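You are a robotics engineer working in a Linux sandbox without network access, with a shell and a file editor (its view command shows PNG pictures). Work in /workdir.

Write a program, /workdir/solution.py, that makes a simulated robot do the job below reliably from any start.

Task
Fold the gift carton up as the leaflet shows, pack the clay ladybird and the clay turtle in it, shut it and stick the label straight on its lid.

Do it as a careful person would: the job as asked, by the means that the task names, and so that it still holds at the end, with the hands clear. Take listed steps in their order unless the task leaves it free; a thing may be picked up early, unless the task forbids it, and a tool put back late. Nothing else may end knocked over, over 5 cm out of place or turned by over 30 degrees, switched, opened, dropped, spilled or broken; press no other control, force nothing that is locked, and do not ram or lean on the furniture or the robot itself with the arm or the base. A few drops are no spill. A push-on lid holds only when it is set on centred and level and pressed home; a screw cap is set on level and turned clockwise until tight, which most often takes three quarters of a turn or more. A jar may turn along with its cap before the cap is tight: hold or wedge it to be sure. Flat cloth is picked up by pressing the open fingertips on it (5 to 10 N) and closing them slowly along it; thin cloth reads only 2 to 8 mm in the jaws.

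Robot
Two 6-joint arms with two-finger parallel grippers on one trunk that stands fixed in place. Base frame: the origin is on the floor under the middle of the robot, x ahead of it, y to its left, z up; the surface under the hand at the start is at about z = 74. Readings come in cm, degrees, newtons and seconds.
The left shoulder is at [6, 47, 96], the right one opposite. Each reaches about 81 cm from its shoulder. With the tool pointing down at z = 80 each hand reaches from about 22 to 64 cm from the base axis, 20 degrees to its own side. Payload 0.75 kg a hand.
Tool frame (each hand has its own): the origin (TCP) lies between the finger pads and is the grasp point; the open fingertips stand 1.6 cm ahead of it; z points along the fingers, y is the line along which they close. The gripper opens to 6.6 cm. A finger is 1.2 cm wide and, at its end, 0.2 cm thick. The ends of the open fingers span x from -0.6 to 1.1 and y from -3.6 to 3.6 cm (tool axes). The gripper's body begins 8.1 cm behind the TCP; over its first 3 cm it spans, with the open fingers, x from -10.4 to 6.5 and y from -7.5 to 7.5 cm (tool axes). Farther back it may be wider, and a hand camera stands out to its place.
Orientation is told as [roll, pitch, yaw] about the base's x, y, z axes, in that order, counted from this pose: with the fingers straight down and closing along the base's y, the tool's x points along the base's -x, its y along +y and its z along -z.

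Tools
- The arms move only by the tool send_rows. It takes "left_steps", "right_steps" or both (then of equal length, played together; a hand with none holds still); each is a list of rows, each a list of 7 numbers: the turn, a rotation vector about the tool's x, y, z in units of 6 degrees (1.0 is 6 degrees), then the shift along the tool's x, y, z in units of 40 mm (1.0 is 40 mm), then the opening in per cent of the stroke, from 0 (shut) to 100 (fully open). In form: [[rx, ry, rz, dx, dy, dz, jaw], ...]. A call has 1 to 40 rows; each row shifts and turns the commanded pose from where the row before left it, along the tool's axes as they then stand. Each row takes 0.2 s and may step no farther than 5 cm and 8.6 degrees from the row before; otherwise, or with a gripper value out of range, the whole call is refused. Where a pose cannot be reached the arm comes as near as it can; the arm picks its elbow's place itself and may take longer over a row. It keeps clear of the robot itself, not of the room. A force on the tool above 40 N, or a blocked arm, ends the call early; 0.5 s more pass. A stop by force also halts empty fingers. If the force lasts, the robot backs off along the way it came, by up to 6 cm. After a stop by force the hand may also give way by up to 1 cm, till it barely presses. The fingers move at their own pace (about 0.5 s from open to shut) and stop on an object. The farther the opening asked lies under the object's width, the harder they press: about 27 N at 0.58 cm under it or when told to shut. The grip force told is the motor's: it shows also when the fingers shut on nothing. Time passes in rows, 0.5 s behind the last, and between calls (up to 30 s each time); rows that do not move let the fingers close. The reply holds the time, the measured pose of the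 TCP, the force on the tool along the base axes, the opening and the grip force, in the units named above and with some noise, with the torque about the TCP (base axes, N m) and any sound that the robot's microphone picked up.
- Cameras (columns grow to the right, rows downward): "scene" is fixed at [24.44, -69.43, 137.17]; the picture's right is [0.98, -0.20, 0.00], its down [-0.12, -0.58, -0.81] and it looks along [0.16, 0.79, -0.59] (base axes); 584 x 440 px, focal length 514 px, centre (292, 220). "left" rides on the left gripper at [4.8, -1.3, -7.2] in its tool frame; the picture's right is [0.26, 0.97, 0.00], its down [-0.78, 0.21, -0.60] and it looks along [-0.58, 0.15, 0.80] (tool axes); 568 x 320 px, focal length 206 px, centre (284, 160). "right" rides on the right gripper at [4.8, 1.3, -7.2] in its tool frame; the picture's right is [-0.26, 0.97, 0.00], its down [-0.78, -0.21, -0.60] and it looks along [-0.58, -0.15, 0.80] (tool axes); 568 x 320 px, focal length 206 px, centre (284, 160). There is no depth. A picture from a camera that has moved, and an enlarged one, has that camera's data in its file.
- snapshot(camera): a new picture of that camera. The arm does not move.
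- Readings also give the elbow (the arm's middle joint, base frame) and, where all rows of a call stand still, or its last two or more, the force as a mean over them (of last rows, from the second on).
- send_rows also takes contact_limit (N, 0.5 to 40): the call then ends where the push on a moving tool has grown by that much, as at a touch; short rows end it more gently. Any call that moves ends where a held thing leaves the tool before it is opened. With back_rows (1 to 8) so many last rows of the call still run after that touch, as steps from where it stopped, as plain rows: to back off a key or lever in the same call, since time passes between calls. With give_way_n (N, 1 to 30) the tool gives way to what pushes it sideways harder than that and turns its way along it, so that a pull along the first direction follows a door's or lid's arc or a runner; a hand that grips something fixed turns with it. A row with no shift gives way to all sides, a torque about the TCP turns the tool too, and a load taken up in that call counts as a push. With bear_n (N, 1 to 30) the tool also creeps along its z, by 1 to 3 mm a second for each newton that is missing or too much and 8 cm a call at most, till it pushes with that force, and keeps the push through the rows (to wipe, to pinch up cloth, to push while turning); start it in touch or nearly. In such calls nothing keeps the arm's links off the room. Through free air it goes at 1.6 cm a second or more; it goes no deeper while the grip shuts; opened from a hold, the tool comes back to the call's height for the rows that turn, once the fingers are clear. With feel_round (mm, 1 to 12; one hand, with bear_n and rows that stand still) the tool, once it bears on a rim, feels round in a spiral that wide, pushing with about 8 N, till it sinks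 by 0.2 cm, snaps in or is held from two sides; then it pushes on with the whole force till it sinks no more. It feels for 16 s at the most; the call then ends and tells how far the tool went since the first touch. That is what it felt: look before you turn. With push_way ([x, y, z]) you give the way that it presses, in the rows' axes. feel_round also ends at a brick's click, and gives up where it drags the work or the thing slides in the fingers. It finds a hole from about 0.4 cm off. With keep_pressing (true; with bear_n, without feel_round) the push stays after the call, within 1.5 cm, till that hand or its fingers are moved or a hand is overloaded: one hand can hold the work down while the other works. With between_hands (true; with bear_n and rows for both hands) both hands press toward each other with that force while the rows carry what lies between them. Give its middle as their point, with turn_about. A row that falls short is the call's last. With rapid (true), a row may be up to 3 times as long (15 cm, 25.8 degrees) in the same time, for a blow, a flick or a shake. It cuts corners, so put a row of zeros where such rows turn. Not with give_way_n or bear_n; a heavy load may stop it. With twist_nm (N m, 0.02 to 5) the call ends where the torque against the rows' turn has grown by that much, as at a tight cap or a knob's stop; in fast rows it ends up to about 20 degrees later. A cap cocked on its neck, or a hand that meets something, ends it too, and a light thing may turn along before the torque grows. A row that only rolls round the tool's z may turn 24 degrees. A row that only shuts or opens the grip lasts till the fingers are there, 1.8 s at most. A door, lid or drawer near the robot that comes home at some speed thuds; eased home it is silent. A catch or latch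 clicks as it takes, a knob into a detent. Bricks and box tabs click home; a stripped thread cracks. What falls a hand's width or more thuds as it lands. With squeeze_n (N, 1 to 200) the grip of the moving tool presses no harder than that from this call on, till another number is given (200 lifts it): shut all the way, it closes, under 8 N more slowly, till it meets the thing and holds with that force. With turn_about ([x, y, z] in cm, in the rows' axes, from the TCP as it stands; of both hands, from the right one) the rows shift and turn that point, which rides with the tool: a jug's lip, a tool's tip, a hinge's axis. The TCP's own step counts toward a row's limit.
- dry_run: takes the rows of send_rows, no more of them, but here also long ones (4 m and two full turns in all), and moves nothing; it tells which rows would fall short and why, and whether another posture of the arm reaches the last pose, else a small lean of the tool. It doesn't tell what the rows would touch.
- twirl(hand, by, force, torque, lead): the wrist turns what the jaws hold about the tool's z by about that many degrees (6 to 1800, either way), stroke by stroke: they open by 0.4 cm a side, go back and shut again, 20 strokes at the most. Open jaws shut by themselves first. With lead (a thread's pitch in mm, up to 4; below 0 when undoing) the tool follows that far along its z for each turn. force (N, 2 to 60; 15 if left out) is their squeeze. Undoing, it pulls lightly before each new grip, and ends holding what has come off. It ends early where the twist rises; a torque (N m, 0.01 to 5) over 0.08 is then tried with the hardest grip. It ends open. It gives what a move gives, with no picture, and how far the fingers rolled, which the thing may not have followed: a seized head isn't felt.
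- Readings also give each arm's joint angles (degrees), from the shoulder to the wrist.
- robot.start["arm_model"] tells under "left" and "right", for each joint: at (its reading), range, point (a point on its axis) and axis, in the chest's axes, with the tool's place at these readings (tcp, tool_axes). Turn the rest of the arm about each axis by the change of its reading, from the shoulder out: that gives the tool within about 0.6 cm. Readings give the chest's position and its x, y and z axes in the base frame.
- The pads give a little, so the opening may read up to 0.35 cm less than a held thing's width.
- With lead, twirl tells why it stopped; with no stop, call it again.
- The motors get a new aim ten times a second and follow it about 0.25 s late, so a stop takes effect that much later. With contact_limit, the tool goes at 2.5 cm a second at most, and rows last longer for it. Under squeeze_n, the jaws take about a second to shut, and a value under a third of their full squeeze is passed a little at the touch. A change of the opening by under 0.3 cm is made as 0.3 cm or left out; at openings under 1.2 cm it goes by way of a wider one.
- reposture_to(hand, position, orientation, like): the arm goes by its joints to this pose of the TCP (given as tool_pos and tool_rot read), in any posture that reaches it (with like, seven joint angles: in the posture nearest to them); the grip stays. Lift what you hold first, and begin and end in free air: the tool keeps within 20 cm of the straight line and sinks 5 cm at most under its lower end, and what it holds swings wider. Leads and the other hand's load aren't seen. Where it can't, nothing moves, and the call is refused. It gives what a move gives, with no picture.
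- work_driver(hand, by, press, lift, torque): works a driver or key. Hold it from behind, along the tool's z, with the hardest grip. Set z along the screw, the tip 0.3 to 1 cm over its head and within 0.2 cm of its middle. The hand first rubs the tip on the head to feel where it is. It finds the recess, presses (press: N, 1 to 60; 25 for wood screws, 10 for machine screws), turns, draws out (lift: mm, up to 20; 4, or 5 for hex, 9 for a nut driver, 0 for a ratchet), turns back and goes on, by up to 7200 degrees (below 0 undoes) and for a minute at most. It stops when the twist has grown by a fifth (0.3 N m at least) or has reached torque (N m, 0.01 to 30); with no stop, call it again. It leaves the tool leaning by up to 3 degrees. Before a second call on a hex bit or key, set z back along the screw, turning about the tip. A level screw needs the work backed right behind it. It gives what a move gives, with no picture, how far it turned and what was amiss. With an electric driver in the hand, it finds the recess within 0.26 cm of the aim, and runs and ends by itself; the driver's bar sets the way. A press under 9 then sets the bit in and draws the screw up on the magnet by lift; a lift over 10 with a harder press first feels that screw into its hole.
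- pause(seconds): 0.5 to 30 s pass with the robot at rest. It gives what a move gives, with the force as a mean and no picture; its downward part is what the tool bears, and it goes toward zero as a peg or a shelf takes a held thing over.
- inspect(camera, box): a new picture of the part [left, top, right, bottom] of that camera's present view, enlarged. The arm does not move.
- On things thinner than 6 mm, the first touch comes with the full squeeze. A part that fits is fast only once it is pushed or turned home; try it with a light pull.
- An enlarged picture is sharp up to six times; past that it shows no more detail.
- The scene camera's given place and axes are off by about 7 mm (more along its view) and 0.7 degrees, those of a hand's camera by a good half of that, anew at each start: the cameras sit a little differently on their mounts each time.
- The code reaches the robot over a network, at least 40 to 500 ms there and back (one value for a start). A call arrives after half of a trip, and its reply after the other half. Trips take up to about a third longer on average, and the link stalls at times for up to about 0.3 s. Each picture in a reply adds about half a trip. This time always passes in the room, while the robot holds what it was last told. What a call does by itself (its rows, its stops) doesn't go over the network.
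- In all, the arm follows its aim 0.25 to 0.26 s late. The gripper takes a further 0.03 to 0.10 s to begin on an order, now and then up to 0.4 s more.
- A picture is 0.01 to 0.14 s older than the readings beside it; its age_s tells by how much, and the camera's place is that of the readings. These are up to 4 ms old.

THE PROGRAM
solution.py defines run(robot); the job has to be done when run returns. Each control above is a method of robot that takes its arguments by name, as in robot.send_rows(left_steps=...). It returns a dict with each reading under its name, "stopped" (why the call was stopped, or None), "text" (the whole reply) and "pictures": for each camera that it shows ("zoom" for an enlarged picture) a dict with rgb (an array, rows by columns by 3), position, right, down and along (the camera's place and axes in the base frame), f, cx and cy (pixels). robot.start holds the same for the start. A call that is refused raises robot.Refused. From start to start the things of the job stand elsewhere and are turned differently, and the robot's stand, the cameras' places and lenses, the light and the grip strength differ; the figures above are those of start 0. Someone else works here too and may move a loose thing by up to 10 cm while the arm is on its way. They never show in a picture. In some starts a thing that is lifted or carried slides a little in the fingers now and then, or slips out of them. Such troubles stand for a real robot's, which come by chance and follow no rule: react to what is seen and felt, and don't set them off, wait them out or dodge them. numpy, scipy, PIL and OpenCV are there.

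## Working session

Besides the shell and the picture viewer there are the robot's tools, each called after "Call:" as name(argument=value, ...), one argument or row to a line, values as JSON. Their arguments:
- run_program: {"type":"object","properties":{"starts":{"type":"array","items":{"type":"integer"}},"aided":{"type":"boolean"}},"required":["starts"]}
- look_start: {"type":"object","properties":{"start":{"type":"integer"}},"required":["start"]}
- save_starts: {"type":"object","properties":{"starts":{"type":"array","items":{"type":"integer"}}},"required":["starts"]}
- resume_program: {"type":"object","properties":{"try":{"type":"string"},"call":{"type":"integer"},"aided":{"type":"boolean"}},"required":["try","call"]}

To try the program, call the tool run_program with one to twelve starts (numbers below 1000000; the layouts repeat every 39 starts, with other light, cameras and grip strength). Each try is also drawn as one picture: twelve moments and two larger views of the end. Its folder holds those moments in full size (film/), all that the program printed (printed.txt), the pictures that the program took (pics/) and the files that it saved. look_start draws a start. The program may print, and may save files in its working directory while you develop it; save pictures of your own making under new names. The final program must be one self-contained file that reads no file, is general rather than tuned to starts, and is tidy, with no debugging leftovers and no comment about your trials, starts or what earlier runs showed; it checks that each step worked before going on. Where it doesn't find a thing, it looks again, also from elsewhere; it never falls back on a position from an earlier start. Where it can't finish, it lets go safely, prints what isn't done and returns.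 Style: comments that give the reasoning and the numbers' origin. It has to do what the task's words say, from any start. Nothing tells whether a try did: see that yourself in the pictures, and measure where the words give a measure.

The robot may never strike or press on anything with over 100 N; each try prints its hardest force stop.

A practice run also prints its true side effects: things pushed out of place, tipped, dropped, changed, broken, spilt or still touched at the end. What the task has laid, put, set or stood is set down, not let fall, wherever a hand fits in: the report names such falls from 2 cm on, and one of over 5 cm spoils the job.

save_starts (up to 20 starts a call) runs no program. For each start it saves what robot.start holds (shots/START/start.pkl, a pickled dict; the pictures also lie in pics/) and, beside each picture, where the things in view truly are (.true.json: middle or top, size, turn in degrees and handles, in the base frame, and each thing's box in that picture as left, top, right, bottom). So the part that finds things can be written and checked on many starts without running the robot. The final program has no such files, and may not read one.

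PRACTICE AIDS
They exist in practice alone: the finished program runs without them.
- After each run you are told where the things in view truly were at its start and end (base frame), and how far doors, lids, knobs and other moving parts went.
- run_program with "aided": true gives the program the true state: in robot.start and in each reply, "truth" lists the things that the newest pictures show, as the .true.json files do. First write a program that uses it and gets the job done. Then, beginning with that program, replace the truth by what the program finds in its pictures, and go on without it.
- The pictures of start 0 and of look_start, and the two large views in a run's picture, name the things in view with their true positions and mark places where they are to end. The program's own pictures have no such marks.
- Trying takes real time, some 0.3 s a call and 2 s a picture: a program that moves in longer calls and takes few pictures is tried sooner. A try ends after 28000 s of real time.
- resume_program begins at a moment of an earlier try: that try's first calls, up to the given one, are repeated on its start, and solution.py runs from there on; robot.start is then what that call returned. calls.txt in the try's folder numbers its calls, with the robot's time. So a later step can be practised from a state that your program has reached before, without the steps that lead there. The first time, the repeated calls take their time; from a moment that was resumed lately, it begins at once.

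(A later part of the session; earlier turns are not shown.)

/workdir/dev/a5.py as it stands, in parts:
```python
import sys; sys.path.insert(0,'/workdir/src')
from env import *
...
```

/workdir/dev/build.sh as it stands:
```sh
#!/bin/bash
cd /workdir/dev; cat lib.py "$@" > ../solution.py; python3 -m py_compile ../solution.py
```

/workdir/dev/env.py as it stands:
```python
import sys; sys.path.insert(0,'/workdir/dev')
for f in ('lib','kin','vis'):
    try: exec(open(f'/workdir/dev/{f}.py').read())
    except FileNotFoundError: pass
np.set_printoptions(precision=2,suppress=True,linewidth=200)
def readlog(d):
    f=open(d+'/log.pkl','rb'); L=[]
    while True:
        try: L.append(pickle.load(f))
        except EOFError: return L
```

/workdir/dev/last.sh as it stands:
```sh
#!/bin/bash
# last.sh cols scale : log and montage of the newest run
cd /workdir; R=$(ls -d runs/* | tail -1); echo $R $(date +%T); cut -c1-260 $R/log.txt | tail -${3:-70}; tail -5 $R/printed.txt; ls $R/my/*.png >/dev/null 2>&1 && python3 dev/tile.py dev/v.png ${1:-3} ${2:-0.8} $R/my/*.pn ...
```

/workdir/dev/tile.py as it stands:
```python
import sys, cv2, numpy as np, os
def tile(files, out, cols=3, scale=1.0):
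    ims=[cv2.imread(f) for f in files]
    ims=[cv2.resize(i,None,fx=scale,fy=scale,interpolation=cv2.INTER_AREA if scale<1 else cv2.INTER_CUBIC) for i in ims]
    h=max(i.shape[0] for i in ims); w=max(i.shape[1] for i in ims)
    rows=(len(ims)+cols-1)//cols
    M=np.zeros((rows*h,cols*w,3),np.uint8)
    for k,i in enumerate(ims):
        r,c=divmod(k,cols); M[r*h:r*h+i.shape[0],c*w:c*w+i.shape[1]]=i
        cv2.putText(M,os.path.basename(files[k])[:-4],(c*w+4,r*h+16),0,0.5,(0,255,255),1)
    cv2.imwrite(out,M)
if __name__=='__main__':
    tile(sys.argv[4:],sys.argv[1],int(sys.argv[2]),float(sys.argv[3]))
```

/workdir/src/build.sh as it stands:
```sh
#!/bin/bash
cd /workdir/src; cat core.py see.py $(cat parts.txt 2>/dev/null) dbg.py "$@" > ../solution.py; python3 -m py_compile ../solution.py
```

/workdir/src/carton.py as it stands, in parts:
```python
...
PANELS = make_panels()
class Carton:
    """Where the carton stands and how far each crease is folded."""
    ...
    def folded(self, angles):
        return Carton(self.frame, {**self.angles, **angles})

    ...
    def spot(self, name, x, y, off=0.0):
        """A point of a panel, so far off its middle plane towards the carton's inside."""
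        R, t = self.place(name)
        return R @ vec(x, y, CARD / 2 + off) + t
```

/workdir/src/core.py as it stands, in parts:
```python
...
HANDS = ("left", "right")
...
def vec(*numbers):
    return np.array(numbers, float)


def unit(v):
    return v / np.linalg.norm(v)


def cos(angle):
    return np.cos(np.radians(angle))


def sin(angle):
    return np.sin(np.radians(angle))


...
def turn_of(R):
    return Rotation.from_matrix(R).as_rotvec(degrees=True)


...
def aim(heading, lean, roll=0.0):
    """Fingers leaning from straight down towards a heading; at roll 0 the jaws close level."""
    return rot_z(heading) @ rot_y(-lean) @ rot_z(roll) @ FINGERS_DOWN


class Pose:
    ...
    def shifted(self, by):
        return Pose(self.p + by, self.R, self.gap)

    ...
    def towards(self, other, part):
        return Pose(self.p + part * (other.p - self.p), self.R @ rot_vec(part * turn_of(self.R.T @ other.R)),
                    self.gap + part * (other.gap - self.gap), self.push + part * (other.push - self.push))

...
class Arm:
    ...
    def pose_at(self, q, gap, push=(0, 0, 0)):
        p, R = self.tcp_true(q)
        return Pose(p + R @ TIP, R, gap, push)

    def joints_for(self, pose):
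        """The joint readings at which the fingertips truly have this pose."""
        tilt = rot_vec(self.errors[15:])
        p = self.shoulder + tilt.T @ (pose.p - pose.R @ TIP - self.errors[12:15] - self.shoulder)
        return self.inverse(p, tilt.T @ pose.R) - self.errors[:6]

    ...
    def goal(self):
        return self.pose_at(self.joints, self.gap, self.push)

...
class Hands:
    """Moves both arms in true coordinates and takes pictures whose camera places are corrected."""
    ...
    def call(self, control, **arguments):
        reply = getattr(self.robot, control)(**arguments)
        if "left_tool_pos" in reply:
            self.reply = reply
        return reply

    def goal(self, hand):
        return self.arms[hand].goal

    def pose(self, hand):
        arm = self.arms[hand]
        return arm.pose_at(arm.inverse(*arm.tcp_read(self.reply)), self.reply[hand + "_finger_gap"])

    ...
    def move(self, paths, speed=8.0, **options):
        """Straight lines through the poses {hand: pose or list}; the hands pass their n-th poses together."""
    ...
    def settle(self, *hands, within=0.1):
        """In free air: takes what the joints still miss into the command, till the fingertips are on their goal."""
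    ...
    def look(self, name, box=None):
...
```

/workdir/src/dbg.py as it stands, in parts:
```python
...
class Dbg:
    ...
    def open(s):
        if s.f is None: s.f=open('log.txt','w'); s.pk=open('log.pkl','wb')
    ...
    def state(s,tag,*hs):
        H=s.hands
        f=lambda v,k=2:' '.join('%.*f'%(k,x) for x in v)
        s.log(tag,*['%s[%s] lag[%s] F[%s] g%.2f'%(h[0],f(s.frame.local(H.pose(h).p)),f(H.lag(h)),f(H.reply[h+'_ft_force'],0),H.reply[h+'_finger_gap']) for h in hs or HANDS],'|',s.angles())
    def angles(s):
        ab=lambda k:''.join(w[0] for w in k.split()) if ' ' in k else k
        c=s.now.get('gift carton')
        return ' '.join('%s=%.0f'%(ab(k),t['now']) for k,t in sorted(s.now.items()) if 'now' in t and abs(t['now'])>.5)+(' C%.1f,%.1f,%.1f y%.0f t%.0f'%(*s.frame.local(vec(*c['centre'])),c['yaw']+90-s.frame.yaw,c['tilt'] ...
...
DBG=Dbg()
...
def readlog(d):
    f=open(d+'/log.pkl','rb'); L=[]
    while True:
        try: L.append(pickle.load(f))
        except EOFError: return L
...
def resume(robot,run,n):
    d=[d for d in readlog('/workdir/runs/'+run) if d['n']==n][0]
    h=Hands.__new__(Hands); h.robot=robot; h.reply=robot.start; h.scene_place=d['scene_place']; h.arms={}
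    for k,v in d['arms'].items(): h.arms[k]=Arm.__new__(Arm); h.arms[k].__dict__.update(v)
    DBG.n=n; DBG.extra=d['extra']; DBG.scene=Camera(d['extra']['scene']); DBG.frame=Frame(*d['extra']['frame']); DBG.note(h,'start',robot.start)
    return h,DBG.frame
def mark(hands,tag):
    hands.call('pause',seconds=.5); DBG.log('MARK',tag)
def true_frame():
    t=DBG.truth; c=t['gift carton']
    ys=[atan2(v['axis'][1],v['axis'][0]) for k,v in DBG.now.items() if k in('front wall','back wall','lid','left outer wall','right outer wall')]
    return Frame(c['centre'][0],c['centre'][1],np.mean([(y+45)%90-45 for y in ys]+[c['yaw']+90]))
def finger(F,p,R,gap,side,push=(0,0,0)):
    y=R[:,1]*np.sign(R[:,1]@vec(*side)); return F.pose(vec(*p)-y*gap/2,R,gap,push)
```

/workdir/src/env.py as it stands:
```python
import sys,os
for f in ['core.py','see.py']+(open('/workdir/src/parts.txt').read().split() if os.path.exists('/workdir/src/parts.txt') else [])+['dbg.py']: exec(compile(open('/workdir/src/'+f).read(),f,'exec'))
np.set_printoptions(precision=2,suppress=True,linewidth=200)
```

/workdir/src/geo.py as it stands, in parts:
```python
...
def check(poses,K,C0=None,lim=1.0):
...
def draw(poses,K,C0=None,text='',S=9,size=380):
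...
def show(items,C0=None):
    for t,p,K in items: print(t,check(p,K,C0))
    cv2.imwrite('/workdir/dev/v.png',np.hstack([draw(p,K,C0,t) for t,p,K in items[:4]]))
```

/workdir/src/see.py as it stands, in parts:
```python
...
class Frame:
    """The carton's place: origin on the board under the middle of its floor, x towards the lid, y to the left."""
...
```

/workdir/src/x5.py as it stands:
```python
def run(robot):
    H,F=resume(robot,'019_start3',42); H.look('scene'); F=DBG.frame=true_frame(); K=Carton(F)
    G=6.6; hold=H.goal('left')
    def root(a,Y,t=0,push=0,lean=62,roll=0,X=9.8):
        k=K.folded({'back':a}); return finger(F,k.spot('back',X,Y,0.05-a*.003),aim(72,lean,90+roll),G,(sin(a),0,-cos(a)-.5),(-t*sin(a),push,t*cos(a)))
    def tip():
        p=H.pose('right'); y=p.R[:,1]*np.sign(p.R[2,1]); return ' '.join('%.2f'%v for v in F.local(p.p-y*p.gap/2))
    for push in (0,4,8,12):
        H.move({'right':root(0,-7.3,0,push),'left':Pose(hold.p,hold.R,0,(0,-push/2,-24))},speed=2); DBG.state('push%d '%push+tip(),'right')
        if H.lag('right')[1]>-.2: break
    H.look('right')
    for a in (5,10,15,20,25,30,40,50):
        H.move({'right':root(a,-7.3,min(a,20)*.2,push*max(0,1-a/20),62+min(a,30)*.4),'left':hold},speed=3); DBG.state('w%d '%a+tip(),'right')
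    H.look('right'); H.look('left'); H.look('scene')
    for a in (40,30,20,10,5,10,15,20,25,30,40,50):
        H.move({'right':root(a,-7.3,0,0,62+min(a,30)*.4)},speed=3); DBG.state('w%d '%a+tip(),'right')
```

Call:
resume_program(
  try="runs/019_start3",
  call=42,
  aided=true,
)

```text
start 3: the program ran to its end; ended at 126 s after 28 calls; force stops 0; side effects: gift is still touched; gift right back ear is still touched; picture: runs/020_start3/film.png
truly, at the start (base frame, cm): gift carton middle [33.5, 0.1, 74.7], turned -90.0 degrees; clay ladybird middle [50.1, 21.9, 75.5], turned -81.0 degrees; gift carton inside top [33.9, 0.1, 74.9], turned -90.0 degrees; clay turtle middle [49.0, 34.8, 75.5], turned -90.0 degrees; label middle [43.9, -32.0, 82.1], turned -90.0 degrees; gift carton right outer wall middle [33.4, -11.2, 74.7], turned to 0.0 degrees (shut 90.0, open 0.0); gift carton right wall top middle [33.4, -14.5, 74.7], turned to -0.0 degrees (shut 90.0, open 0.0); gift carton right inner wall middle [33.4, -17.7, 74.7], turned to -0.0 degrees (shut 90.0, open 0.0); gift carton right front ear middle [25.7, -10.0, 74.7], turned to -0.0 degrees (shut 90.0, open 0.0); gift carton right back ear middle [41.1, -10.1, 74.7], turned to 0.0 degrees (shut 90.0, open 0.0); gift carton front wall middle [25.7, 0.1, 74.7], turned to 0.0 degrees (shut 90.0, open 0.0); gift carton back wall middle [41.4, 0.0, 74.7], turned to -0.0 degrees (shut 90.0, open 0.0); blue craft board middle [41.0, 0.0, 74.3], turned -90.0 degrees; gift carton left inner wall middle [33.6, 17.8, 74.7], turned to -0.0 degrees (shut 90.0, open 0.0); gift carton right lid wing middle [49.0, -9.3, 74.7], turned to 0.0 degrees (shut 90.0, open 0.0); gift carton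 left wall top middle [33.5, 14.6, 74.7], turned to -0.0 degrees (shut 90.0, open 0.0)
truly, at the end (base frame, cm): gift carton middle [33.3, 0.3, 74.7], turned -90.0 degrees; clay ladybird middle [50.1, 21.9, 75.5], turned -81.0 degrees; clay turtle middle [49.0, 34.8, 75.5], turned -90.0 degrees; label middle [43.9, -32.0, 82.1], turned -90.0 degrees; gift carton right lid wing middle [45.1, -9.1, 82.8], turned to 0.0 degrees (shut 90.0, open 0.0); gift carton right back ear middle [39.1, -9.4, 77.7], turned to 35.9 degrees (shut 90.0, open 0.0); gift carton back wall middle [40.2, 0.3, 77.0], turned to 49.7 degrees (shut 90.0, open 0.0); blue craft board middle [41.0, 0.1, 74.3], turned -90.0 degrees; gift carton front wall middle [25.5, 0.3, 74.7], turned to 0.0 degrees (shut 90.0, open 0.0); gift carton lid middle [45.1, 0.3, 82.9], turned to -0.1 degrees (shut 90.0, open 0.0); gift carton left outer wall middle [33.4, 11.6, 74.8], turned to 0.0 degrees (shut 90.0, open 0.0); gift carton left back ear middle [40.1, 10.4, 76.9], turned to 0.0 degrees (shut 90.0, open 0.0); gift carton right outer wall middle [33.3, -11.0, 74.7], turned to 0.0 degrees (shut 90.0, open 0.0); gift carton left front ear middle [25.7, 10.4, 74.7], turned to 0.0 degrees (shut 90.0, open 0.0); gift carton right wall top middle [33.3, -14.3, 74.7], turned to -0.0 degrees (shut 90.0, open 0.0); gift carton left wall top middle [33.4, 14.9, 74.8], turned to -0.0 degrees (shut 90.0, open 0.0)
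truly, parts that move: gift carton right outer wall turns from 90 (shut) to 0 (open) degrees: 0 at the start, 0 to 0 on the way, 0 at the end; gift carton right wall top turns from 90 (shut) to 0 (open) degrees: -0 at the start, -0 to -0 on the way, -0 at the end; gift carton right inner wall turns from 90 (shut) to 0 (open) degrees: -0 at the start, -0 to -0 on the way, -0 at the end; gift carton right front ear turns from 90 (shut) to 0 (open) degrees: -0 at the start, -0 to -0 on the way, -0 at the end; gift carton right back ear turns from 90 (shut) to 0 (open) degrees: 0 at the start, 0 to 45.4 on the way, 35.9 at the end; gift carton front wall turns from 90 (shut) to 0 (open) degrees: 0 at the start, 0 to 0 on the way, 0 at the end; gift carton back wall turns from 90 (shut) to 0 (open) degrees: -0 at the start, -0 to 67.1 on the way, 49.7 at the end; gift carton left inner wall turns from 90 (shut) to 0 (open) degrees: -0 at the start, -0 to -0 on the way, -0 at the end
```

```bash
cd /workdir && dev/last.sh
```

```text
runs/020_start3 09:29:41
44 push0 10.27 -8.19 0.11 r[10.77 -6.69 3.00] lag[0.49 -0.86 -0.11] F[-8 -9 4] g6.59 | bw=3 C0.0,0.0,0.1 y0 t0
45 push4 10.05 -7.81 0.14 r[10.50 -6.29 3.03] lag[0.22 -0.47 -0.08] F[-4 -10 4] g6.59 | bw=7 C0.0,0.0,0.1 y0 t0
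46 push8 9.67 -7.35 0.19 r[10.04 -5.82 3.08] lag[-0.24 0.01 -0.03] F[-0 -12 2] g6.59 | bw=11 C0.0,0.0,0.1 y0 t0
48 w5 9.53 -7.17 0.54 r[9.89 -5.76 3.49] lag[-0.33 0.17 -0.09] F[6 -4 -2] g6.59 | bw=17 rbe=33 C0.0,0.1,0.1 y0 t0
49 w10 9.44 -7.18 0.88 r[9.81 -5.88 3.88] lag[-0.32 0.15 -0.15] F[6 -1 -5] g6.59 | bw=22 rbe=34 C0.0,0.1,0.1 y0 t0
50 w15 9.27 -7.14 1.29 r[9.61 -5.94 4.34] lag[-0.40 0.19 -0.14] F[4 1 -3] g6.59 | bw=28 rbe=34 C0.0,0.1,0.1 y0 t0
51 w20 9.09 -7.15 1.68 r[9.42 -6.05 4.77] lag[-0.44 0.17 -0.15] F[2 0 -3] g6.59 | bw=34 rbe=35 C0.0,0.1,0.1 y0 t0
52 w25 8.97 -7.16 2.18 r[9.26 -6.17 5.31] lag[-0.41 0.16 -0.02] F[3 1 -3] g6.59 | bw=41 rbe=35 C0.0,0.1,0.1 y0 t0
53 w30 8.73 -7.17 2.57 r[8.96 -6.29 5.73] lag[-0.49 0.15 -0.00] F[3 -0 -2] g6.59 | bw=47 rbe=35 C0.0,0.1,0.1 y0 t0
54 w40 8.34 -7.18 2.98 r[8.57 -6.30 6.14] lag[-0.41 0.14 -0.28] F[11 4 -17] g6.59 | bw=55 rbe=36 C0.0,0.1,0.1 y0 t0
55 w50 7.63 -7.18 3.38 r[7.83 -6.27 6.54] lag[-0.58 0.17 -0.48] F[11 3 -17] g6.59 | bw=67 rbe=37 C-0.1,0.1,0.1 y0 t0
59 w40 8.92 -7.53 3.42 r[9.18 -6.64 6.58] lag[0.20 -0.21 0.17] F[-4 -5 5] g6.59 | bw=51 rbe=35 C-0.1,0.1,0.1 y0 t0
60 w30 9.57 -7.54 2.81 r[9.84 -6.65 5.97] lag[0.39 -0.22 0.24] F[-5 -3 5] g6.59 | bw=40 rbe=33 C-0.1,0.1,0.1 y0 t0
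61 w20 9.64 -7.54 1.72 r[9.99 -6.45 4.81] lag[0.14 -0.22 -0.11] F[-2 -1 -8] g6.59 | bw=33 rbe=30 C-0.1,0.1,0.1 y0 t0
62 w10 9.76 -7.55 0.80 r[10.19 -6.25 3.80] lag[0.05 -0.23 -0.24] F[-0 -2 -8] g6.59 | bw=31 rbe=26 C-0.1,0.1,0.1 y0 t0
63 w5 9.92 -7.48 0.58 r[10.37 -6.10 3.54] lag[0.14 -0.18 -0.04] F[-2 -3 -6] g6.59 | bw=30 rbe=26 C-0.1,0.1,0.1 y0 t0
64 w10 9.88 -7.47 0.92 r[10.31 -6.17 3.92] lag[0.17 -0.14 -0.12] F[7 4 -7] g6.59 | bw=30 rbe=28 C-0.1,0.1,0.1 y0 t0
65 w15 9.81 -7.48 1.37 r[10.21 -6.29 4.42] lag[0.20 -0.17 -0.07] F[5 3 -0] g6.59 | bw=30 rbe=30 C-0.1,0.1,0.1 y0 t0
66 w20 9.70 -7.38 1.85 r[10.06 -6.29 4.94] lag[0.20 -0.06 0.03] F[1 1 3] g6.59 | bw=31 rbe=33 C-0.1,0.1,0.1 y0 t0
67 w25 9.56 -7.48 2.20 r[9.89 -6.48 5.32] lag[0.22 -0.15 -0.02] F[2 2 3] g6.59 | bw=34 rbe=33 C-0.1,0.1,0.1 y0 t0
68 w30 9.39 -7.49 2.50 r[9.69 -6.60 5.66] lag[0.24 -0.16 -0.08] F[3 2 3] g6.59 | bw=39 rbe=33 C-0.1,0.1,0.1 y0 t0
69 w40 9.09 -7.76 2.77 r[9.40 -6.87 5.93] lag[0.42 -0.43 -0.49] F[9 4 -12] g6.59 | bw=42 rbe=34 C-0.1,0.1,0.1 y0 t0
70 w50 8.64 -7.89 3.32 r[8.94 -6.99 6.47] lag[0.54 -0.56 -0.54] F[8 3 -13] g6.59 | bw=50 rbe=36 C-0.1,0.1,0.1 y0 t0
```

```bash
cd /workdir
cp src/x5.py src/x5_wedge.py; cat > src/x6.py <<'E'
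def run(robot):
    H,F=resume(robot,'019_start3',40); H.look('scene'); F=DBG.frame=true_frame(); K=Carton(F)
    N='right back ear'
    def at(a,r=3.5,off=-.25):
        k=K.folded({N:a}); return F.pose(k.spot(N,7.5,-8-r,off)+(0,0,.1),aim(90,np.interp(a,(0,100,170),(45,45,25)),90),0)
    H.move({'right':[H.goal('right').shifted((0,-2,0)),at(10,6,0)]},speed=5); H.look('left')
    def fold(top,start,wait=0):
        H.move({'right':[at(a) for a in np.linspace(start,top,8)]},speed=6); DBG.state('to%d'%top,'right')
        if wait: H.call('pause',seconds=wait)
        back=max(8,top*.35-8)
        H.move({'right':[at(a) for a in np.linspace(top,back,8)]},speed=6); DBG.state('back%d'%wait,'right'); return back
    s=8
    for top,wait in ((60,0),(90,0),(90,0),(90,10),(90,30),(120,0),(120,10),(150,0),(150,10),(175,0),(175,10)):
        s=fold(top,s,wait)
        if wait==30: H.call('pause',seconds=30); DBG.state('rest','right')
    H.call('pause',seconds=30); DBG.state('rest','right')
    H.look('left')
E
src/build.sh x6.py
```

```text
(no output)
```

Call:
resume_program(
  try="runs/019_start3",
  call=40,
  aided=true,
)

```text
start 3: the program ran to its end; ended at 280 s after 33 calls; force stops 0; side effects: gift is still touched; gift right back ear is still touched; picture: runs/021_start3/film.png
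truly, at the start (base frame, cm): gift carton middle [33.5, 0.1, 74.7], turned -90.0 degrees; clay ladybird middle [50.1, 21.9, 75.5], turned -81.0 degrees; gift carton inside top [33.9, 0.1, 74.9], turned -90.0 degrees; clay turtle middle [49.0, 34.8, 75.5], turned -90.0 degrees; label middle [43.9, -32.0, 82.1], turned -90.0 degrees; gift carton right outer wall middle [33.4, -11.2, 74.7], turned to 0.0 degrees (shut 90.0, open 0.0); gift carton right wall top middle [33.4, -14.5, 74.7], turned to -0.0 degrees (shut 90.0, open 0.0); gift carton right inner wall middle [33.4, -17.7, 74.7], turned to -0.0 degrees (shut 90.0, open 0.0); gift carton right front ear middle [25.7, -10.0, 74.7], turned to -0.0 degrees (shut 90.0, open 0.0); gift carton right back ear middle [41.1, -10.1, 74.7], turned to 0.0 degrees (shut 90.0, open 0.0); gift carton front wall middle [25.7, 0.1, 74.7], turned to 0.0 degrees (shut 90.0, open 0.0); gift carton back wall middle [41.4, 0.0, 74.7], turned to -0.0 degrees (shut 90.0, open 0.0); blue craft board middle [41.0, 0.0, 74.3], turned -90.0 degrees; gift carton left inner wall middle [33.6, 17.8, 74.7], turned to -0.0 degrees (shut 90.0, open 0.0); gift carton right lid wing middle [49.0, -9.3, 74.7], turned to 0.0 degrees (shut 90.0, open 0.0); gift carton left wall top middle [33.5, 14.6, 74.7], turned to -0.0 degrees (shut 90.0, open 0.0)
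truly, at the end (base frame, cm): gift carton middle [33.3, 0.4, 74.7], turned -90.0 degrees; clay ladybird middle [50.1, 21.9, 75.5], turned -81.0 degrees; clay turtle middle [49.0, 34.9, 75.5], turned -90.0 degrees; label middle [43.9, -31.9, 82.1], turned -90.0 degrees; gift carton right back ear middle [41.0, -6.4, 76.5], turned to 124.6 degrees (shut 90.0, open 0.0); blue craft board middle [41.0, 0.1, 74.3], turned -90.0 degrees; gift carton back wall middle [41.2, 0.4, 74.7], turned to -0.0 degrees (shut 90.0, open 0.0); gift carton front wall middle [25.5, 0.4, 74.7], turned to 0.0 degrees (shut 90.0, open 0.0); gift carton right outer wall middle [33.3, -10.9, 74.7], turned to 0.0 degrees (shut 90.0, open 0.0); gift carton right lid wing middle [48.9, -8.9, 74.7], turned to 0.0 degrees (shut 90.0, open 0.0); gift carton left outer wall middle [33.3, 11.7, 74.7], turned to 0.0 degrees (shut 90.0, open 0.0); gift carton right wall top middle [33.4, -14.2, 74.7], turned to -0.0 degrees (shut 90.0, open 0.0); gift carton left back ear middle [41.0, 10.5, 74.7], turned to 0.0 degrees (shut 90.0, open 0.0); gift carton lid middle [48.9, 0.4, 74.7], turned to 0.0 degrees (shut 90.0, open 0.0); gift carton left front ear middle [25.6, 10.5, 74.7], turned to 0.0 degrees (shut 90.0, open 0.0); gift carton left wall top middle [33.3, 15.0, 74.8], turned to -0.0 degrees (shut 90.0, open 0.0)
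truly, parts that move: gift carton right outer wall turns from 90 (shut) to 0 (open) degrees: 0 at the start, 0 to 0 on the way, 0 at the end; gift carton right wall top turns from 90 (shut) to 0 (open) degrees: -0 at the start, -0 to -0 on the way, -0 at the end; gift carton right inner wall turns from 90 (shut) to 0 (open) degrees: -0 at the start, -0 to -0 on the way, -0 at the end; gift carton right front ear turns from 90 (shut) to 0 (open) degrees: -0 at the start, -0 to -0 on the way, -0 at the end; gift carton right back ear turns from 90 (shut) to 0 (open) degrees: 0 at the start, 0 to 124.6 on the way, 124.6 at the end; gift carton front wall turns from 90 (shut) to 0 (open) degrees: 0 at the start, 0 to 0 on the way, 0 at the end; gift carton back wall turns from 90 (shut) to 0 (open) degrees: -0 at the start, -0 to -0 on the way, -0 at the end; gift carton left inner wall turns from 90 (shut) to 0 (open) degrees: -0 at the start, -0 to -0 on the way, -0 at the end
```

```bash
cd /workdir && dev/last.sh
```

```text
runs/021_start3 09:39:00
44 to60 r[7.79 -10.52 3.00] lag[0.29 -0.56 -0.15] F[1 -2 -7] g0.00 | rbe=55 C0.0,0.0,0.1 y0 t0
45 back0 r[7.72 -11.62 0.97] lag[0.22 -0.16 0.18] F[-0 0 4] g0.00 | rbe=30 C0.0,0.1,0.1 y0 t0
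46 to90 r[7.54 -8.57 3.72] lag[0.04 -0.32 -0.03] F[-5 -5 2] g0.00 | rbe=86 C0.0,0.1,0.1 y0 t0
47 back0 r[7.37 -11.15 1.66] lag[-0.13 0.16 0.24] F[1 1 3] g0.00 | rbe=43 C0.0,0.1,0.1 y0 t0
48 to90 r[7.55 -8.52 3.66] lag[0.05 -0.27 -0.09] F[-6 -6 3] g0.00 | rbe=86 C0.0,0.1,0.1 y0 t0
49 back0 r[7.37 -11.22 1.65] lag[-0.13 0.09 0.23] F[0 1 3] g0.00 | rbe=45 C0.0,0.1,0.1 y0 t0
50 to90 r[7.46 -8.61 3.61] lag[-0.04 -0.36 -0.14] F[-6 -5 2] g0.00 | rbe=85 C0.0,0.1,0.1 y0 t0
52 back10 r[7.51 -11.30 1.60] lag[0.01 0.01 0.18] F[1 1 3] g0.00 | rbe=49 C0.0,0.1,0.1 y0 t0
53 to90 r[7.49 -8.61 3.54] lag[-0.01 -0.36 -0.21] F[-6 -6 2] g0.00 | rbe=85 C0.0,0.1,0.1 y0 t0
55 back30 r[7.46 -11.23 1.54] lag[-0.04 0.08 0.12] F[2 1 4] g0.00 | rbe=50 C-0.1,0.1,0.1 y0 t0
56 rest r[7.25 -11.45 1.18] lag[-0.25 -0.14 -0.24] F[-1 -0 3] g0.00 | rbe=50 C-0.1,0.2,0.1 y0 t0
57 to120 r[7.45 -6.68 3.55] lag[-0.05 -0.21 0.15] F[-7 -6 3] g0.00 | rbe=113 C-0.1,0.2,0.1 y0 t0
58 back0 r[7.48 -11.08 2.09] lag[-0.02 -0.04 0.09] F[1 2 3] g0.00 | rbe=57 C-0.1,0.2,0.1 y0 t0
59 to120 r[7.51 -6.79 3.41] lag[0.01 -0.32 0.00] F[-6 -6 5] g0.00 | rbe=112 C-0.1,0.2,0.1 y0 t0
61 back10 r[7.47 -10.90 2.20] lag[-0.03 0.14 0.20] F[1 2 4] g0.00 | rbe=66 C-0.1,0.2,0.1 y0 t0
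62 !! ['right hand out of reach, approached as far as the arm can: row 7 (row 7: joint 6 at its end (1 is at the shoulder); short by 0.6 cm and 2.0 degrees)']
62 to150 r[7.52 -6.27 3.24] lag[0.00 -0.15 0.28] F[-7 -6 5] g0.00 | rbe=121 C-0.1,0.2,0.1 y0 t0
63 !! ['right hand out of reach, approached as far as the arm can: row 1 (row 1: joint 6 at its end (1 is at the shoulder); short by 0.9 cm and 4.0 degrees)']
63 back0 r[7.53 -6.28 3.06] lag[0.00 -0.15 0.29] F[-7 -6 4] g0.00 | rbe=122 C-0.1,0.2,0.1 y0 t0
64 !! ['right hand out of reach, approached as far as the arm can: row 10 (row 10: joint 6 at its end (1 is at the shoulder); short by 0.6 cm and 3.0 degrees)']
64 to150 r[7.25 -6.40 2.94] lag[0.00 -0.15 0.28] F[-6 -6 5] g0.00 | rbe=121 C-0.1,0.2,0.1 y0 t0
66 !! ['right hand out of reach, approached as far as the arm can: row 1 (row 1: joint 6 at its end (1 is at the shoulder); short by 0.9 cm and 4.0 degrees)']
66 back10 r[7.30 -6.31 2.88] lag[0.00 -0.15 0.28] F[-3 -4 3] g0.00 | rbe=123 C-0.1,0.2,0.1 y0 t0
67 !! ['right hand out of reach, approached as far as the arm can: row 9 (row 9: joint 6 at its end (1 is at the shoulder); short by 0.9 cm and 4.0 degrees)']
67 to175 r[7.28 -6.39 2.93] lag[0.00 -0.15 0.28] F[-7 -6 5] g0.00 | rbe=121 C-0.1,0.2,0.1 y0 t0
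68 !! ['right hand out of reach, approached as far as the arm can: row 1 (row 1: joint 6 at its end (1 is at the shoulder); short by 1.1 cm and 4.0 degrees)']
68 back0 r[7.33 -6.37 2.82] lag[0.00 -0.15 0.29] F[-7 -7 5] g0.00 | rbe=123 C-0.1,0.2,0.1 y0 t0
69 !! ['right hand out of reach, approached as far as the arm can: row 9 (row 9: joint 6 at its end (1 is at the shoulder); short by 1.1 cm and 4.0 degrees)']
69 to175 r[7.34 -6.51 3.04] lag[0.00 -0.15 0.28] F[-6 -7 4] g0.00 | rbe=119 C-0.1,0.2,0.1 y0 t0
71 !! ['right hand out of reach, approached as far as the arm can: row 1 (row 1: joint 6 at its end (1 is at the shoulder); short by 1.1 cm and 4.0 degrees)']
71 back10 r[7.38 -6.42 2.88] lag[0.00 -0.15 0.29] F[-6 -5 4] g0.00 | rbe=121 C-0.1,0.2,0.1 y0 t0
72 rest r[7.39 -6.26 2.75] lag[0.02 0.01 0.15] F[-1 -1 3] g0.00 | rbe=124 C-0.1,0.2,0.1 y0 t0
```

```bash
cd /workdir
cat >> src/dbg.py <<'E'
def tag(pose,k): pose.k=k; return pose
def tool(back,jaw=None,cam=None):
    z=-unit(vec(*back))
    if jaw is not None: y=unit(vec(*jaw)-z*(z@vec(*jaw))); return np.stack([np.cross(y,z),y,z],1)
    x=unit(vec(*cam)-z*(z@vec(*cam))); return np.stack([x,np.cross(z,x),z],1)
NAMES={'front':'front wall','back':'back wall','lid':'lid','tuck':'tuck flap'}
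for _s in HANDS: NAMES.update({_s+' front ear':_s+' front ear',_s+' back ear':_s+' back ear',_s+' wing':_s+' lid wing',_s+' outer':_s+' outer wall',_s+' rim':_s+' wall top',_s+' inner':_s+' inner wall'})
def true_carton(H=None):
    if H:
        for c in ('scene','left','right'): H.look(c)
    F=DBG.frame=true_frame(); DBG.extra['frame']=(F.x,F.y,F.yaw)
    A=DBG.extra.setdefault('angles',{}); A.update({n:DBG.truth[t]['now'] for n,t in NAMES.items() if t in DBG.truth})
    return Carton(F,A)
E
cat > src/dry.py <<'E'
import sys; sys.path.insert(0,'/workdir/src')
import geo,env
from geo import *
G=dict(env.__dict__); ST={'K':None}; OFF=float(sys.argv[2]) if len(sys.argv)>2 else None; SHOW=[int(a) for a in sys.argv[3:]]; SH=[]
class Fake:
    start={'text':''}
def fake_resume(robot,run,n):
    L=[d for d in readlog('/workdir/runs/'+run) if d['n']<=n]; H,F=resume(Fake(),run,n); H.reply=L[-1]
    for d in L: DBG.truth.update({t['name'].replace('gift carton ',''):t for t in d.get('truth',[])})
    DBG.now=DBG.truth; K=true_carton(); ST['C0']=[33.5,0]
    for a in H.arms.values(): g=a.goal; a.errors=np.zeros(18); a.joints=a.joints_for(g.shifted((0,OFF or 0,0)))
    if OFF: K.frame=Frame(K.frame.x,K.frame.y+OFF,K.frame.yaw); ST['C0'][1]=OFF
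    ST['K']=K; ST['n']=0; return H,K.frame
def report(items):
    ST['n']+=1; worst={}
    for poses,K in items:
        for s in check(poses,K,ST['C0'],.7):
            k,_,v=s.rpartition(' ')
            if 'UNREACH' in s: worst[s[:9]]=s
            elif (k not in worst or float(v)<float(worst[k].split()[-1])) and not('.f' in k[:3] and k[3] in '+-' and '/floor' in k): worst[k]=s
    if ST['n'] in SHOW: SH.append((str(ST['n']),*items[-1]))
    print(ST['n'],'L%d'%sys._getframe(2).f_lineno,', '.join(worst.values()))
def setp(H,poses):
    for h,p in poses.items(): a=H.arms[h]; a.joints=a.joints_for(p); a.gap=p.gap; a.push=p.push
def move(H,paths,speed=8,**o):
    paths={h:p if isinstance(p,list) else [p] for h,p in paths.items()}; items=[]
    for i in range(max(map(len,paths.values()))):
        a={h:H.goal(h) for h in HANDS}; b=dict(a); b.update({h:p[min(i,len(p)-1)] for h,p in paths.items()})
        K0=ST['K']; K1=next((p.k for p in b.values() if hasattr(p,'k')),K0)
        n=int(max(np.linalg.norm(a[h].p-b[h].p)/3+np.linalg.norm(turn_of(a[h].R.T@b[h].R))/25 for h in HANDS))+1
        for t in np.arange(1,n+1)/n: items.append(({h:a[h].towards(b[h],t) for h in HANDS},Carton(K1.frame,{k:K0.angles[k]*(1-t)+t*K1.angles[k] for k in PANELS})))
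        ST['K']=K1; setp(H,b)
    report(items); return True
def swing(H,poses,speed=0,**o):
    items=[]
    for t in np.linspace(0,1,9)[1:]:
        d={h:H.goal(h) for h in HANDS}
        for h,p in poses.items(): a=H.arms[h]; d[h]=a.pose_at(a.joints+t*(a.joints_for(p)-a.joints),a.gap+t*(p.gap-a.gap))
        items.append((d,ST['K']))
    setp(H,poses); report(items); return True
Hands.move=move; Hands.swing=swing; Hands.pose=Hands.goal
for m in ('look','call','settle'): setattr(Hands,m,lambda *a,**k:None)
Dbg.note=lambda s,h,*a:setattr(s,'hands',h); Dbg.state=Dbg.log=Dbg.zoom=lambda *a:None
def tc(H=None): return ST['K']
def assume(k): ST['K']=k
G.update(resume=fake_resume,true_carton=tc,assume=assume)
exec(compile(open('/workdir/src/'+sys.argv[1]).read(),sys.argv[1],'exec'),G); G['run'](None)
if SH: cv2.imwrite('/workdir/dev/v.png',np.hstack([draw(p,K,ST['C0'],t) for t,p,K in SH[:4]]))
E
echo "def assume(k): pass" >> src/dbg.py
cat > src/x7.py <<'E'
def run(robot):
    H,F=resume(robot,'020_start3',55); K=true_carton(H); F=K.frame
    def root(a,t=0,Y=-7.0,off=-.15):
        k=K.folded({'back':a}); return tag(finger(F,k.spot('back',9.8,Y,off),aim(np.interp(a,(60,100),(76,90)),74,90+np.interp(a,(50,100),(10,48))),6.6,(sin(a),0,-cos(a)-.5),(-t*sin(a),0,t*cos(a))),k)
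    for a in (70,85,100):
        H.move({'right':root(a,3,off=-.4)},speed=3); DBG.state('w%d'%a,'right')
    H.call('pause',seconds=8); DBG.state('held','right'); H.look('left')
    H.move({'right':[root(80),root(60,off=-.8),root(60,Y=-14,off=-.8)]},speed=4); DBG.state('out','right')
    Rh=aim(-90,25,0); hp=(0,15.5)
    H.move({'left':H.goal('left').shifted((0,0,2))}); H.swing({'left':F.pose((*hp,2),Rh,6.6)}); H.settle('left')
    H.move({'left':[F.pose((*hp,.45),Rh,6.6),F.pose((*hp,.45),Rh,6.6,(0,0,-24))]},speed=3); mark(H,'phase2')
    def back(a,t=0,Y=-6.5,off=-.3):
        k=K.folded({'back':a}); u=np.interp(a,(60,100,150),(0,.5,1))
        R=tool((.55-.25*u,-.8,.25+.55*u),cam=(-.3,0,-1))
        return tag(F.pose(k.spot('back',10,Y,off),R,0,(-t*sin(a+25),0,t*cos(a+25))),k)
    H.swing({'right':back(60,Y=-15,off=-1)}); H.settle('right'); H.move({'right':back(60,off=-1)}); DBG.state('behind','right')
    for a in (75,90,100,110,120,135,150):
        H.move({'right':back(a,a/30)},speed=3); DBG.state('w%d'%a)
    H.call('pause',seconds=10); DBG.state('held','right'); true_carton(H)
    H.move({'right':[back(a) for a in (130,110,90,70)]},speed=4); DBG.state('out','right'); true_carton(H)
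E
python3 src/dry.py x7.py 0 3 8 11 17
```

```text
1 L6 r.f+/back -0.3, r.f+/right back ear -0.4
2 L6 r.f+/back -0.3, r.f+/right back ear -0.4
3 L6 l.rail/lid -1.1, l.cam/left wing 0.0, r.f+/back -0.2, r.f+/right back ear -0.3, l.rail/tuck 0.7, l.cam/lid 0.5
4 L8 l.rail/lid 0.2, l.cam/left wing 0.7, r.f+/back -0.4, r.f+/right back ear -0.4, r.rail/feeder 0.7
5 L10 r.rail/feeder 0.7
6 L10 r.rail/feeder 0.7, l.f-/left outer 0.2
7 L11 l.f+/left inner 0.1, l.f-/left inner 0.1, r.rail/feeder 0.7
8 L16 l.f+/left inner 0.1, l.f-/left inner 0.1, r.d405/board -0.8, r.d405/feeder -0.5, r.wrist/feeder -2.6, r.wrist/label -0.3, r.f+/right wing -0.6, r.rail/board 0.4, r.cam/feeder -0.6, r.fore/feeder 0.5, r.rail/feeder -1.0, r.cam/board 0.5
9 L16 l.f+/left inner 0.1, l.f-/left inner 0.1, r.cam/board 0.5, r.wrist/feeder -1.8, r.fore/feeder 0.3, r.f+/lid 0.3, r.f+/right wing -0.1
10 L18 l.f+/left inner 0.1, l.f-/left inner 0.1, r.f+/back -0.1, r.f+/lid -0.1, r.f+/right back ear 0.1, r.f+/right wing -0.2, r.f-/back 0.2, r.f-/lid 0.2
11 L18 l.f+/left inner 0.1, l.f-/left inner 0.1, r.f+/back -0.0, r.f+/lid 0.0, r.f+/right back ear 0.0, r.f+/right wing 0.1, r.f-/back 0.1, r.f-/lid 0.2
12 L18 l.f+/left inner 0.1, l.f-/left inner 0.1, r.f+/back -0.1, r.f+/lid 0.2, r.f+/right back ear 0.0, r.f+/right wing 0.2, r.f-/back 0.1
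13 L18 l.f+/left inner 0.1, l.f-/left inner 0.1, r.f+/back -0.1, r.f+/lid 0.2, r.f+/right back ear -0.0, r.f-/back 0.0
14 L18 l.f+/left inner 0.1, l.f-/left inner 0.1, r.f+/back -0.1, r.f+/right back ear -0.0, r.f-/back -0.1
15 L18 l.f+/left inner 0.1, l.f-/left inner 0.1, r.f+/back -0.0, r.f+/right back ear 0.1, r.f-/back -0.0
16 L18 l.f+/left inner 0.1, l.f-/left inner 0.1, r.f+/back -0.0, r.f+/right back ear 0.2, r.f-/back -0.0, r.f-/right back ear 0.3
17 L20 l.f+/left inner 0.1, l.f-/left inner 0.1, r.f+/back -0.2, r.f+/right back ear -0.0, r.f-/back -0.0, r.f+/lid -0.2, r.f+/right wing -0.4, r.f-/lid 0.1
```

```bash
cd /workdir && cat > src/x7.py <<'E'
def run(robot):
    H,F=resume(robot,'020_start3',55); K=true_carton(H); F=K.frame
    def root(a,t=0,Y=-7.0,off=-.15):
        k=K.folded({'back':a}); return tag(finger(F,k.spot('back',9.8,Y,off),aim(np.interp(a,(60,100),(76,90)),74,90+np.interp(a,(50,100),(10,48))),6.6,(sin(a),0,-cos(a)-.5),(-t*sin(a),0,t*cos(a))),k)
    H.move({'right':root(40)},speed=3)
    Rh=aim(-90,30,0); hp=(0,13.5)
    H.move({'left':H.goal('left').shifted((0,0,2))}); H.swing({'left':F.pose((*hp,2),Rh,6.6)}); H.settle('left')
    H.move({'left':[F.pose((*hp,.5),Rh,6.6),F.pose((*hp,.5),Rh,6.6,(0,0,-24))]},speed=3); DBG.state('hold')
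    for a in (55,70,85,100):
        H.move({'right':root(a,3,off=-.4)},speed=3); DBG.state('w%d'%a,'right')
    H.call('pause',seconds=8); DBG.state('held','right'); H.look('left')
    H.move({'right':[root(80),root(60,off=-.8),root(60,Y=-13.5,off=-.8)]},speed=4); DBG.state('out','right'); K=true_carton(H); F=K.frame; mark(H,'phase2')
    def back(a,t=0,Y=-6.5,off=-.3,bx=.55):
        k=K.folded({'back':a}); u=np.interp(a,(60,100,150),(0,.4,1))
        R=tool((bx-.25*u,-.8,.28+.55*u),cam=(-.3,0,-1))
        return tag(F.pose(k.spot('back',10,Y,off),R,0,(-t*sin(a+25),0,t*cos(a+25))),k)
    H.move({'right':back(60,Y=-14,off=-2.5,bx=0)}); H.move({'right':[back(60,Y=-9,off=-2.5,bx=.2),back(60,off=-1)]}); DBG.state('behind','right')
    for a in (75,90,100,110,120,135,150):
        H.move({'right':back(a,a/30)},speed=3); DBG.state('w%d'%a,'right')
    H.call('pause',seconds=10); DBG.state('held','right'); true_carton(H)
    H.move({'right':[back(a) for a in (130,110,90,70)]},speed=4); DBG.state('out','right'); true_carton(H)
E
python3 src/dry.py x7.py 0 | sed -n 9,11p; src/build.sh x7.py
```

```text
9 L12 l.f+/left outer -0.0, l.f+/left rim 0.1, l.f-/left outer -0.0, l.f-/left rim 0.1, r.f+/back -0.4, r.f+/right back ear -0.4
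10 L17 l.f+/left outer -0.0, l.f+/left rim 0.1, l.f-/left outer -0.0, l.f-/left rim 0.1, r.wrist/label -1.8, r.cam/feeder 0.4, r.wrist/feeder -2.3, r.rail/feeder -0.1
11 L17 l.f+/left outer -0.0, l.f+/left rim 0.1, l.f-/left outer -0.0, l.f-/left rim 0.1, r.cam/board 0.6, r.wrist/feeder -2.2, r.wrist/label -0.9, r.f+/right wing -0.3, r.f+/lid 0.3
```

Call:
resume_program(
  try="runs/020_start3",
  call=55,
  aided=true,
)

```text
start 3: the program ran to its end; ended at 171 s after 37 calls; force stops 0; side effects: gift left side is still touched; picture: runs/022_start3/film.png
truly, at the start (base frame, cm): gift carton middle [33.5, 0.1, 74.7], turned -90.0 degrees; clay ladybird middle [50.1, 21.9, 75.5], turned -81.0 degrees; gift carton inside top [33.9, 0.1, 74.9], turned -90.0 degrees; clay turtle middle [49.0, 34.8, 75.5], turned -90.0 degrees; label middle [43.9, -32.0, 82.1], turned -90.0 degrees; gift carton right outer wall middle [33.4, -11.2, 74.7], turned to 0.0 degrees (shut 90.0, open 0.0); gift carton right wall top middle [33.4, -14.5, 74.7], turned to -0.0 degrees (shut 90.0, open 0.0); gift carton right inner wall middle [33.4, -17.7, 74.7], turned to -0.0 degrees (shut 90.0, open 0.0); gift carton right front ear middle [25.7, -10.0, 74.7], turned to -0.0 degrees (shut 90.0, open 0.0); gift carton right back ear middle [41.1, -10.1, 74.7], turned to 0.0 degrees (shut 90.0, open 0.0); gift carton front wall middle [25.7, 0.1, 74.7], turned to 0.0 degrees (shut 90.0, open 0.0); gift carton back wall middle [41.4, 0.0, 74.7], turned to -0.0 degrees (shut 90.0, open 0.0); blue craft board middle [41.0, 0.0, 74.3], turned -90.0 degrees; gift carton left inner wall middle [33.6, 17.8, 74.7], turned to -0.0 degrees (shut 90.0, open 0.0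); gift carton right lid wing middle [49.0, -9.3, 74.7], turned to 0.0 degrees (shut 90.0, open 0.0); gift carton left wall top middle [33.5, 14.6, 74.7], turned to -0.0 degrees (shut 90.0, open 0.0)
truly, at the end (base frame, cm): gift carton middle [30.4, 1.0, 75.1], turned -101.0 degrees; clay ladybird middle [50.1, 21.9, 75.5], turned -81.0 degrees; gift carton inside top [30.8, 1.0, 75.3], turned -101.0 degrees; clay turtle middle [49.0, 34.8, 75.5], turned -90.0 degrees; label middle [43.9, -32.0, 82.1], turned -90.0 degrees; gift carton left wall top middle [33.1, 15.4, 74.8], turned to 1.5 degrees (shut 90.0, open 0.0); gift carton left outer wall middle [32.5, 12.1, 74.7], turned to 2.4 degrees (shut 90.0, open 0.0); gift carton left inner wall middle [33.7, 18.5, 74.8], turned to 0.2 degrees (shut 90.0, open 0.0); gift carton right back ear middle [35.4, -10.0, 77.6], turned to 20.3 degrees (shut 90.0, open 0.0); gift carton right lid wing middle [42.6, -10.5, 80.9], turned to 1.4 degrees (shut 90.0, open 0.0); gift carton left back ear middle [39.5, 9.7, 76.1], turned to 1.4 degrees (shut 90.0, open 0.0); gift carton left front ear middle [24.7, 12.4, 74.8], turned to 2.3 degrees (shut 90.0, open 0.0); gift carton right wall top middle [27.7, -13.3, 76.0], turned to -1.9 degrees (shut 90.0, open 0.0); gift carton right outer wall middle [28.3, -10.1, 75.7], turned to 2.4 degrees (shut 90.0, open 0.0); gift carton right inner wall middle [27.2, -16.4, 75.4], turned to -15.3 degrees (shut 90.0, open 0.0); gift carton back wall middle [37.8, -0.3, 76.6], turned to 29.8 degrees (shut 90.0, open 0.0)
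truly, parts that move: gift carton right outer wall turns from 90 (shut) to 0 (open) degrees: 0 at the start, -4.1 to 2.4 on the way, 2.4 at the end; gift carton right wall top turns from 90 (shut) to 0 (open) degrees: -0 at the start, -1.9 to -0 on the way, -1.9 at the end; gift carton right inner wall turns from 90 (shut) to 0 (open) degrees: -0 at the start, -15.3 to -0 on the way, -15.3 at the end; gift carton right front ear turns from 90 (shut) to 0 (open) degrees: -0 at the start, -0 to -0 on the way, -0 at the end; gift carton right back ear turns from 90 (shut) to 0 (open) degrees: 0 at the start, 0 to 37.3 on the way, 20.3 at the end; gift carton front wall turns from 90 (shut) to 0 (open) degrees: 0 at the start, 0 to 0 on the way, 0 at the end; gift carton back wall turns from 90 (shut) to 0 (open) degrees: -0 at the start, -0 to 67.1 on the way, 29.8 at the end; gift carton left inner wall turns from 90 (shut) to 0 (open) degrees: -0 at the start, -0 to 0.2 on the way, 0.2 at the end
```

```bash
cd /workdir && dev/last.sh 4 0.65
```

```text
runs/022_start3 09:43:44
64 hold l[0.06 13.69 0.46] lag[0.06 0.19 -0.04] F[-1 -2 26] g6.59 r[8.73 -6.11 6.42] lag[0.32 -0.11 0.11] F[-4 -4 3] g6.59 | bw=33 lfe=2 low=2 rbe=21 C-0.9,0.9,0.4 y-3 t2
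65 w55 r[7.07 -5.76 7.01] lag[-0.42 0.19 -0.00] F[9 3 -10] g6.59 | bw=43 lfe=4 low=4 rbe=21 C-0.9,0.9,0.7 y-3 t4
66 w70 r[4.89 -5.78 7.25] lag[-0.83 0.15 -0.24] F[8 2 -8] g6.59 | bw=51 lbe=-1 lfe=4 low=5 rbe=22 C-1.3,0.8,0.8 y-4 t5
67 w85 r[2.81 -6.10 7.11] lag[-1.02 -0.01 -0.43] F[8 1 -10] g6.59 | bw=54 lbe=-1 lfe=4 low=5 rbe=21 C-2.0,0.7,0.9 y-7 t5
68 w100 r[0.94 -6.54 6.73] lag[-1.05 -0.15 -0.43] F[4 -1 3] g6.59 | bw=56 lbe=-2 lfe=4 low=5 rbe=21 riw=-1 row=-4 rwt=-2 C-2.7,0.6,0.8 y-10 t5
69 held r[0.75 -6.58 6.62] lag[-1.24 -0.19 -0.55] F[1 -2 2] g6.59 | bw=54 lbe=-1 lfe=4 low=5 rbe=21 riw=-1 row=-2 rwt=-2 C-2.9,0.7,0.8 y-10 t5
71 out r[7.34 -12.38 7.01] lag[0.05 0.04 -0.01] F[6 4 -9] g6.59 | bw=30 lbe=1 lfe=2 low=2 lwt=2 lid=1 rbe=20 rlw=1 row=2 rwt=-2 C-2.9,0.7,0.5 y-11 t3
75 MARK phase2
76 !! ['right hand out of reach, approached as far as the arm can: row 15 (row 15: joint 6 at its end (1 is at the shoulder); short by 0.1 cm and 4.0 degrees)']
77 !! ['right hand out of reach, approached as far as the arm can: row 1 (row 1: joint 6 at its end (1 is at the shoulder); short by 0.8 cm and 6.0 degrees)']
77 behind r[10.43 -13.06 4.57] lag[-0.05 -0.16 0.20] F[3 1 3] g0.00 | lbe=1 lfe=2 low=2 lwt=2 rbe=20 riw=-15 rlw=1 row=2 rwt=-2 C0.0,0.0,0.5 y-0 t3
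78 !! ['right hand out of reach, approached as far as the arm can: row 1 (row 1: joint 6 at its end (1 is at the shoulder); short by 0.9 cm and 3.0 degrees)']
78 w75 r[10.45 -13.08 4.55] lag[-0.05 -0.16 0.20] F[2 0 2] g0.00 | lbe=1 lfe=2 low=2 lwt=2 rbe=20 riw=-15 rlw=1 row=2 rwt=-2 C0.0,0.0,0.5 y-0 t3
79 !! ['right hand out of reach, approached as far as the arm can: row 1 (row 1: joint 6 at its end (1 is at the shoulder); short by 0.9 cm and 3.0 degrees)']
79 w90 r[10.23 -13.02 4.50] lag[-0.05 -0.16 0.20] F[-0 1 2] g0.00 | lbe=1 lfe=2 low=2 lwt=2 rbe=20 riw=-15 rlw=1 row=2 rwt=-2 C0.0,0.0,0.5 y-0 t3
80 !! ['right hand out of reach, approached as far as the arm can: row 1 (row 1: joint 6 at its end (1 is at the shoulder); short by 0.9 cm and 2.0 degrees)']
80 w100 r[10.15 -12.98 4.51] lag[-0.05 -0.16 0.20] F[2 0 2] g0.00 | lbe=1 lfe=2 low=2 lwt=2 rbe=20 riw=-15 rlw=1 row=2 rwt=-2 C0.0,0.0,0.5 y-0 t3
81 !! ['right hand out of reach, approached as far as the arm can: row 1 (row 1: joint 6 at its end (1 is at the shoulder); short by 0.8 cm and 2.0 degrees)']
81 w110 r[9.99 -12.83 4.53] lag[-0.05 -0.16 0.20] F[2 0 2] g0.00 | bw=30 lbe=1 lfe=2 low=2 lwt=2 rbe=20 riw=-15 rlw=1 row=2 rwt=-2 C0.0,0.0,0.5 y-0 t3
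82 !! ['right hand out of reach, approached as far as the arm can: row 1 (row 1: joint 6 at its end (1 is at the shoulder); short by 0.7 cm and 2.0 degrees)']
82 w120 r[9.68 -12.75 4.43] lag[-0.05 -0.16 0.20] F[4 1 -1] g0.00 | bw=30 lbe=1 lfe=2 low=2 lwt=2 rbe=20 riw=-15 rlw=1 row=2 rwt=-2 C0.0,0.0,0.5 y-0 t3
83 !! ['right hand out of reach, approached as far as the arm can: row 1 (row 1: joint 6 at its end (1 is at the shoulder); short by 0.7 cm and 2.0 degrees)']
83 w135 r[9.39 -12.64 4.17] lag[-0.05 -0.16 0.20] F[4 2 -5] g0.00 | bw=30 lbe=1 lfe=2 low=2 lwt=2 rbe=20 riw=-15 rlw=1 row=2 rwt=-2 C0.0,0.0,0.5 y-0 t3
84 !! ['right hand out of reach, approached as far as the arm can: row 1 (row 1: joint 6 at its end (1 is at the shoulder); short by 0.6 cm and 2.0 degrees)']
84 w150 r[9.09 -12.61 4.07] lag[-0.05 -0.17 0.20] F[4 1 -6] g0.00 | bw=30 lbe=1 lfe=2 low=2 lwt=2 rbe=20 riw=-15 rlw=1 row=2 rwt=-2 C0.0,0.0,0.5 y-0 t3
85 held r[9.03 -12.66 4.07] lag[-0.11 -0.20 0.20] F[1 0 -5] g0.00 | bw=30 lbe=1 lfe=2 low=2 lwt=2 rbe=20 riw=-15 rlw=1 row=2 rwt=-2 C0.0,0.0,0.5 y-0 t3
89 !! ['right hand out of reach, approached as far as the arm can: row 1 (row 1: joint 6 at its end (1 is at the shoulder); short by 1.0 cm and 3.0 degrees)']
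89 out r[9.03 -12.60 4.09] lag[-0.05 -0.17 0.20] F[5 2 -5] g0.00 | bw=30 lbe=1 lfe=2 low=2 lwt=2 rbe=20 riw=-15 rlw=1 row=2 rwt=-2 C0.0,0.0,0.5 y-0 t3
```

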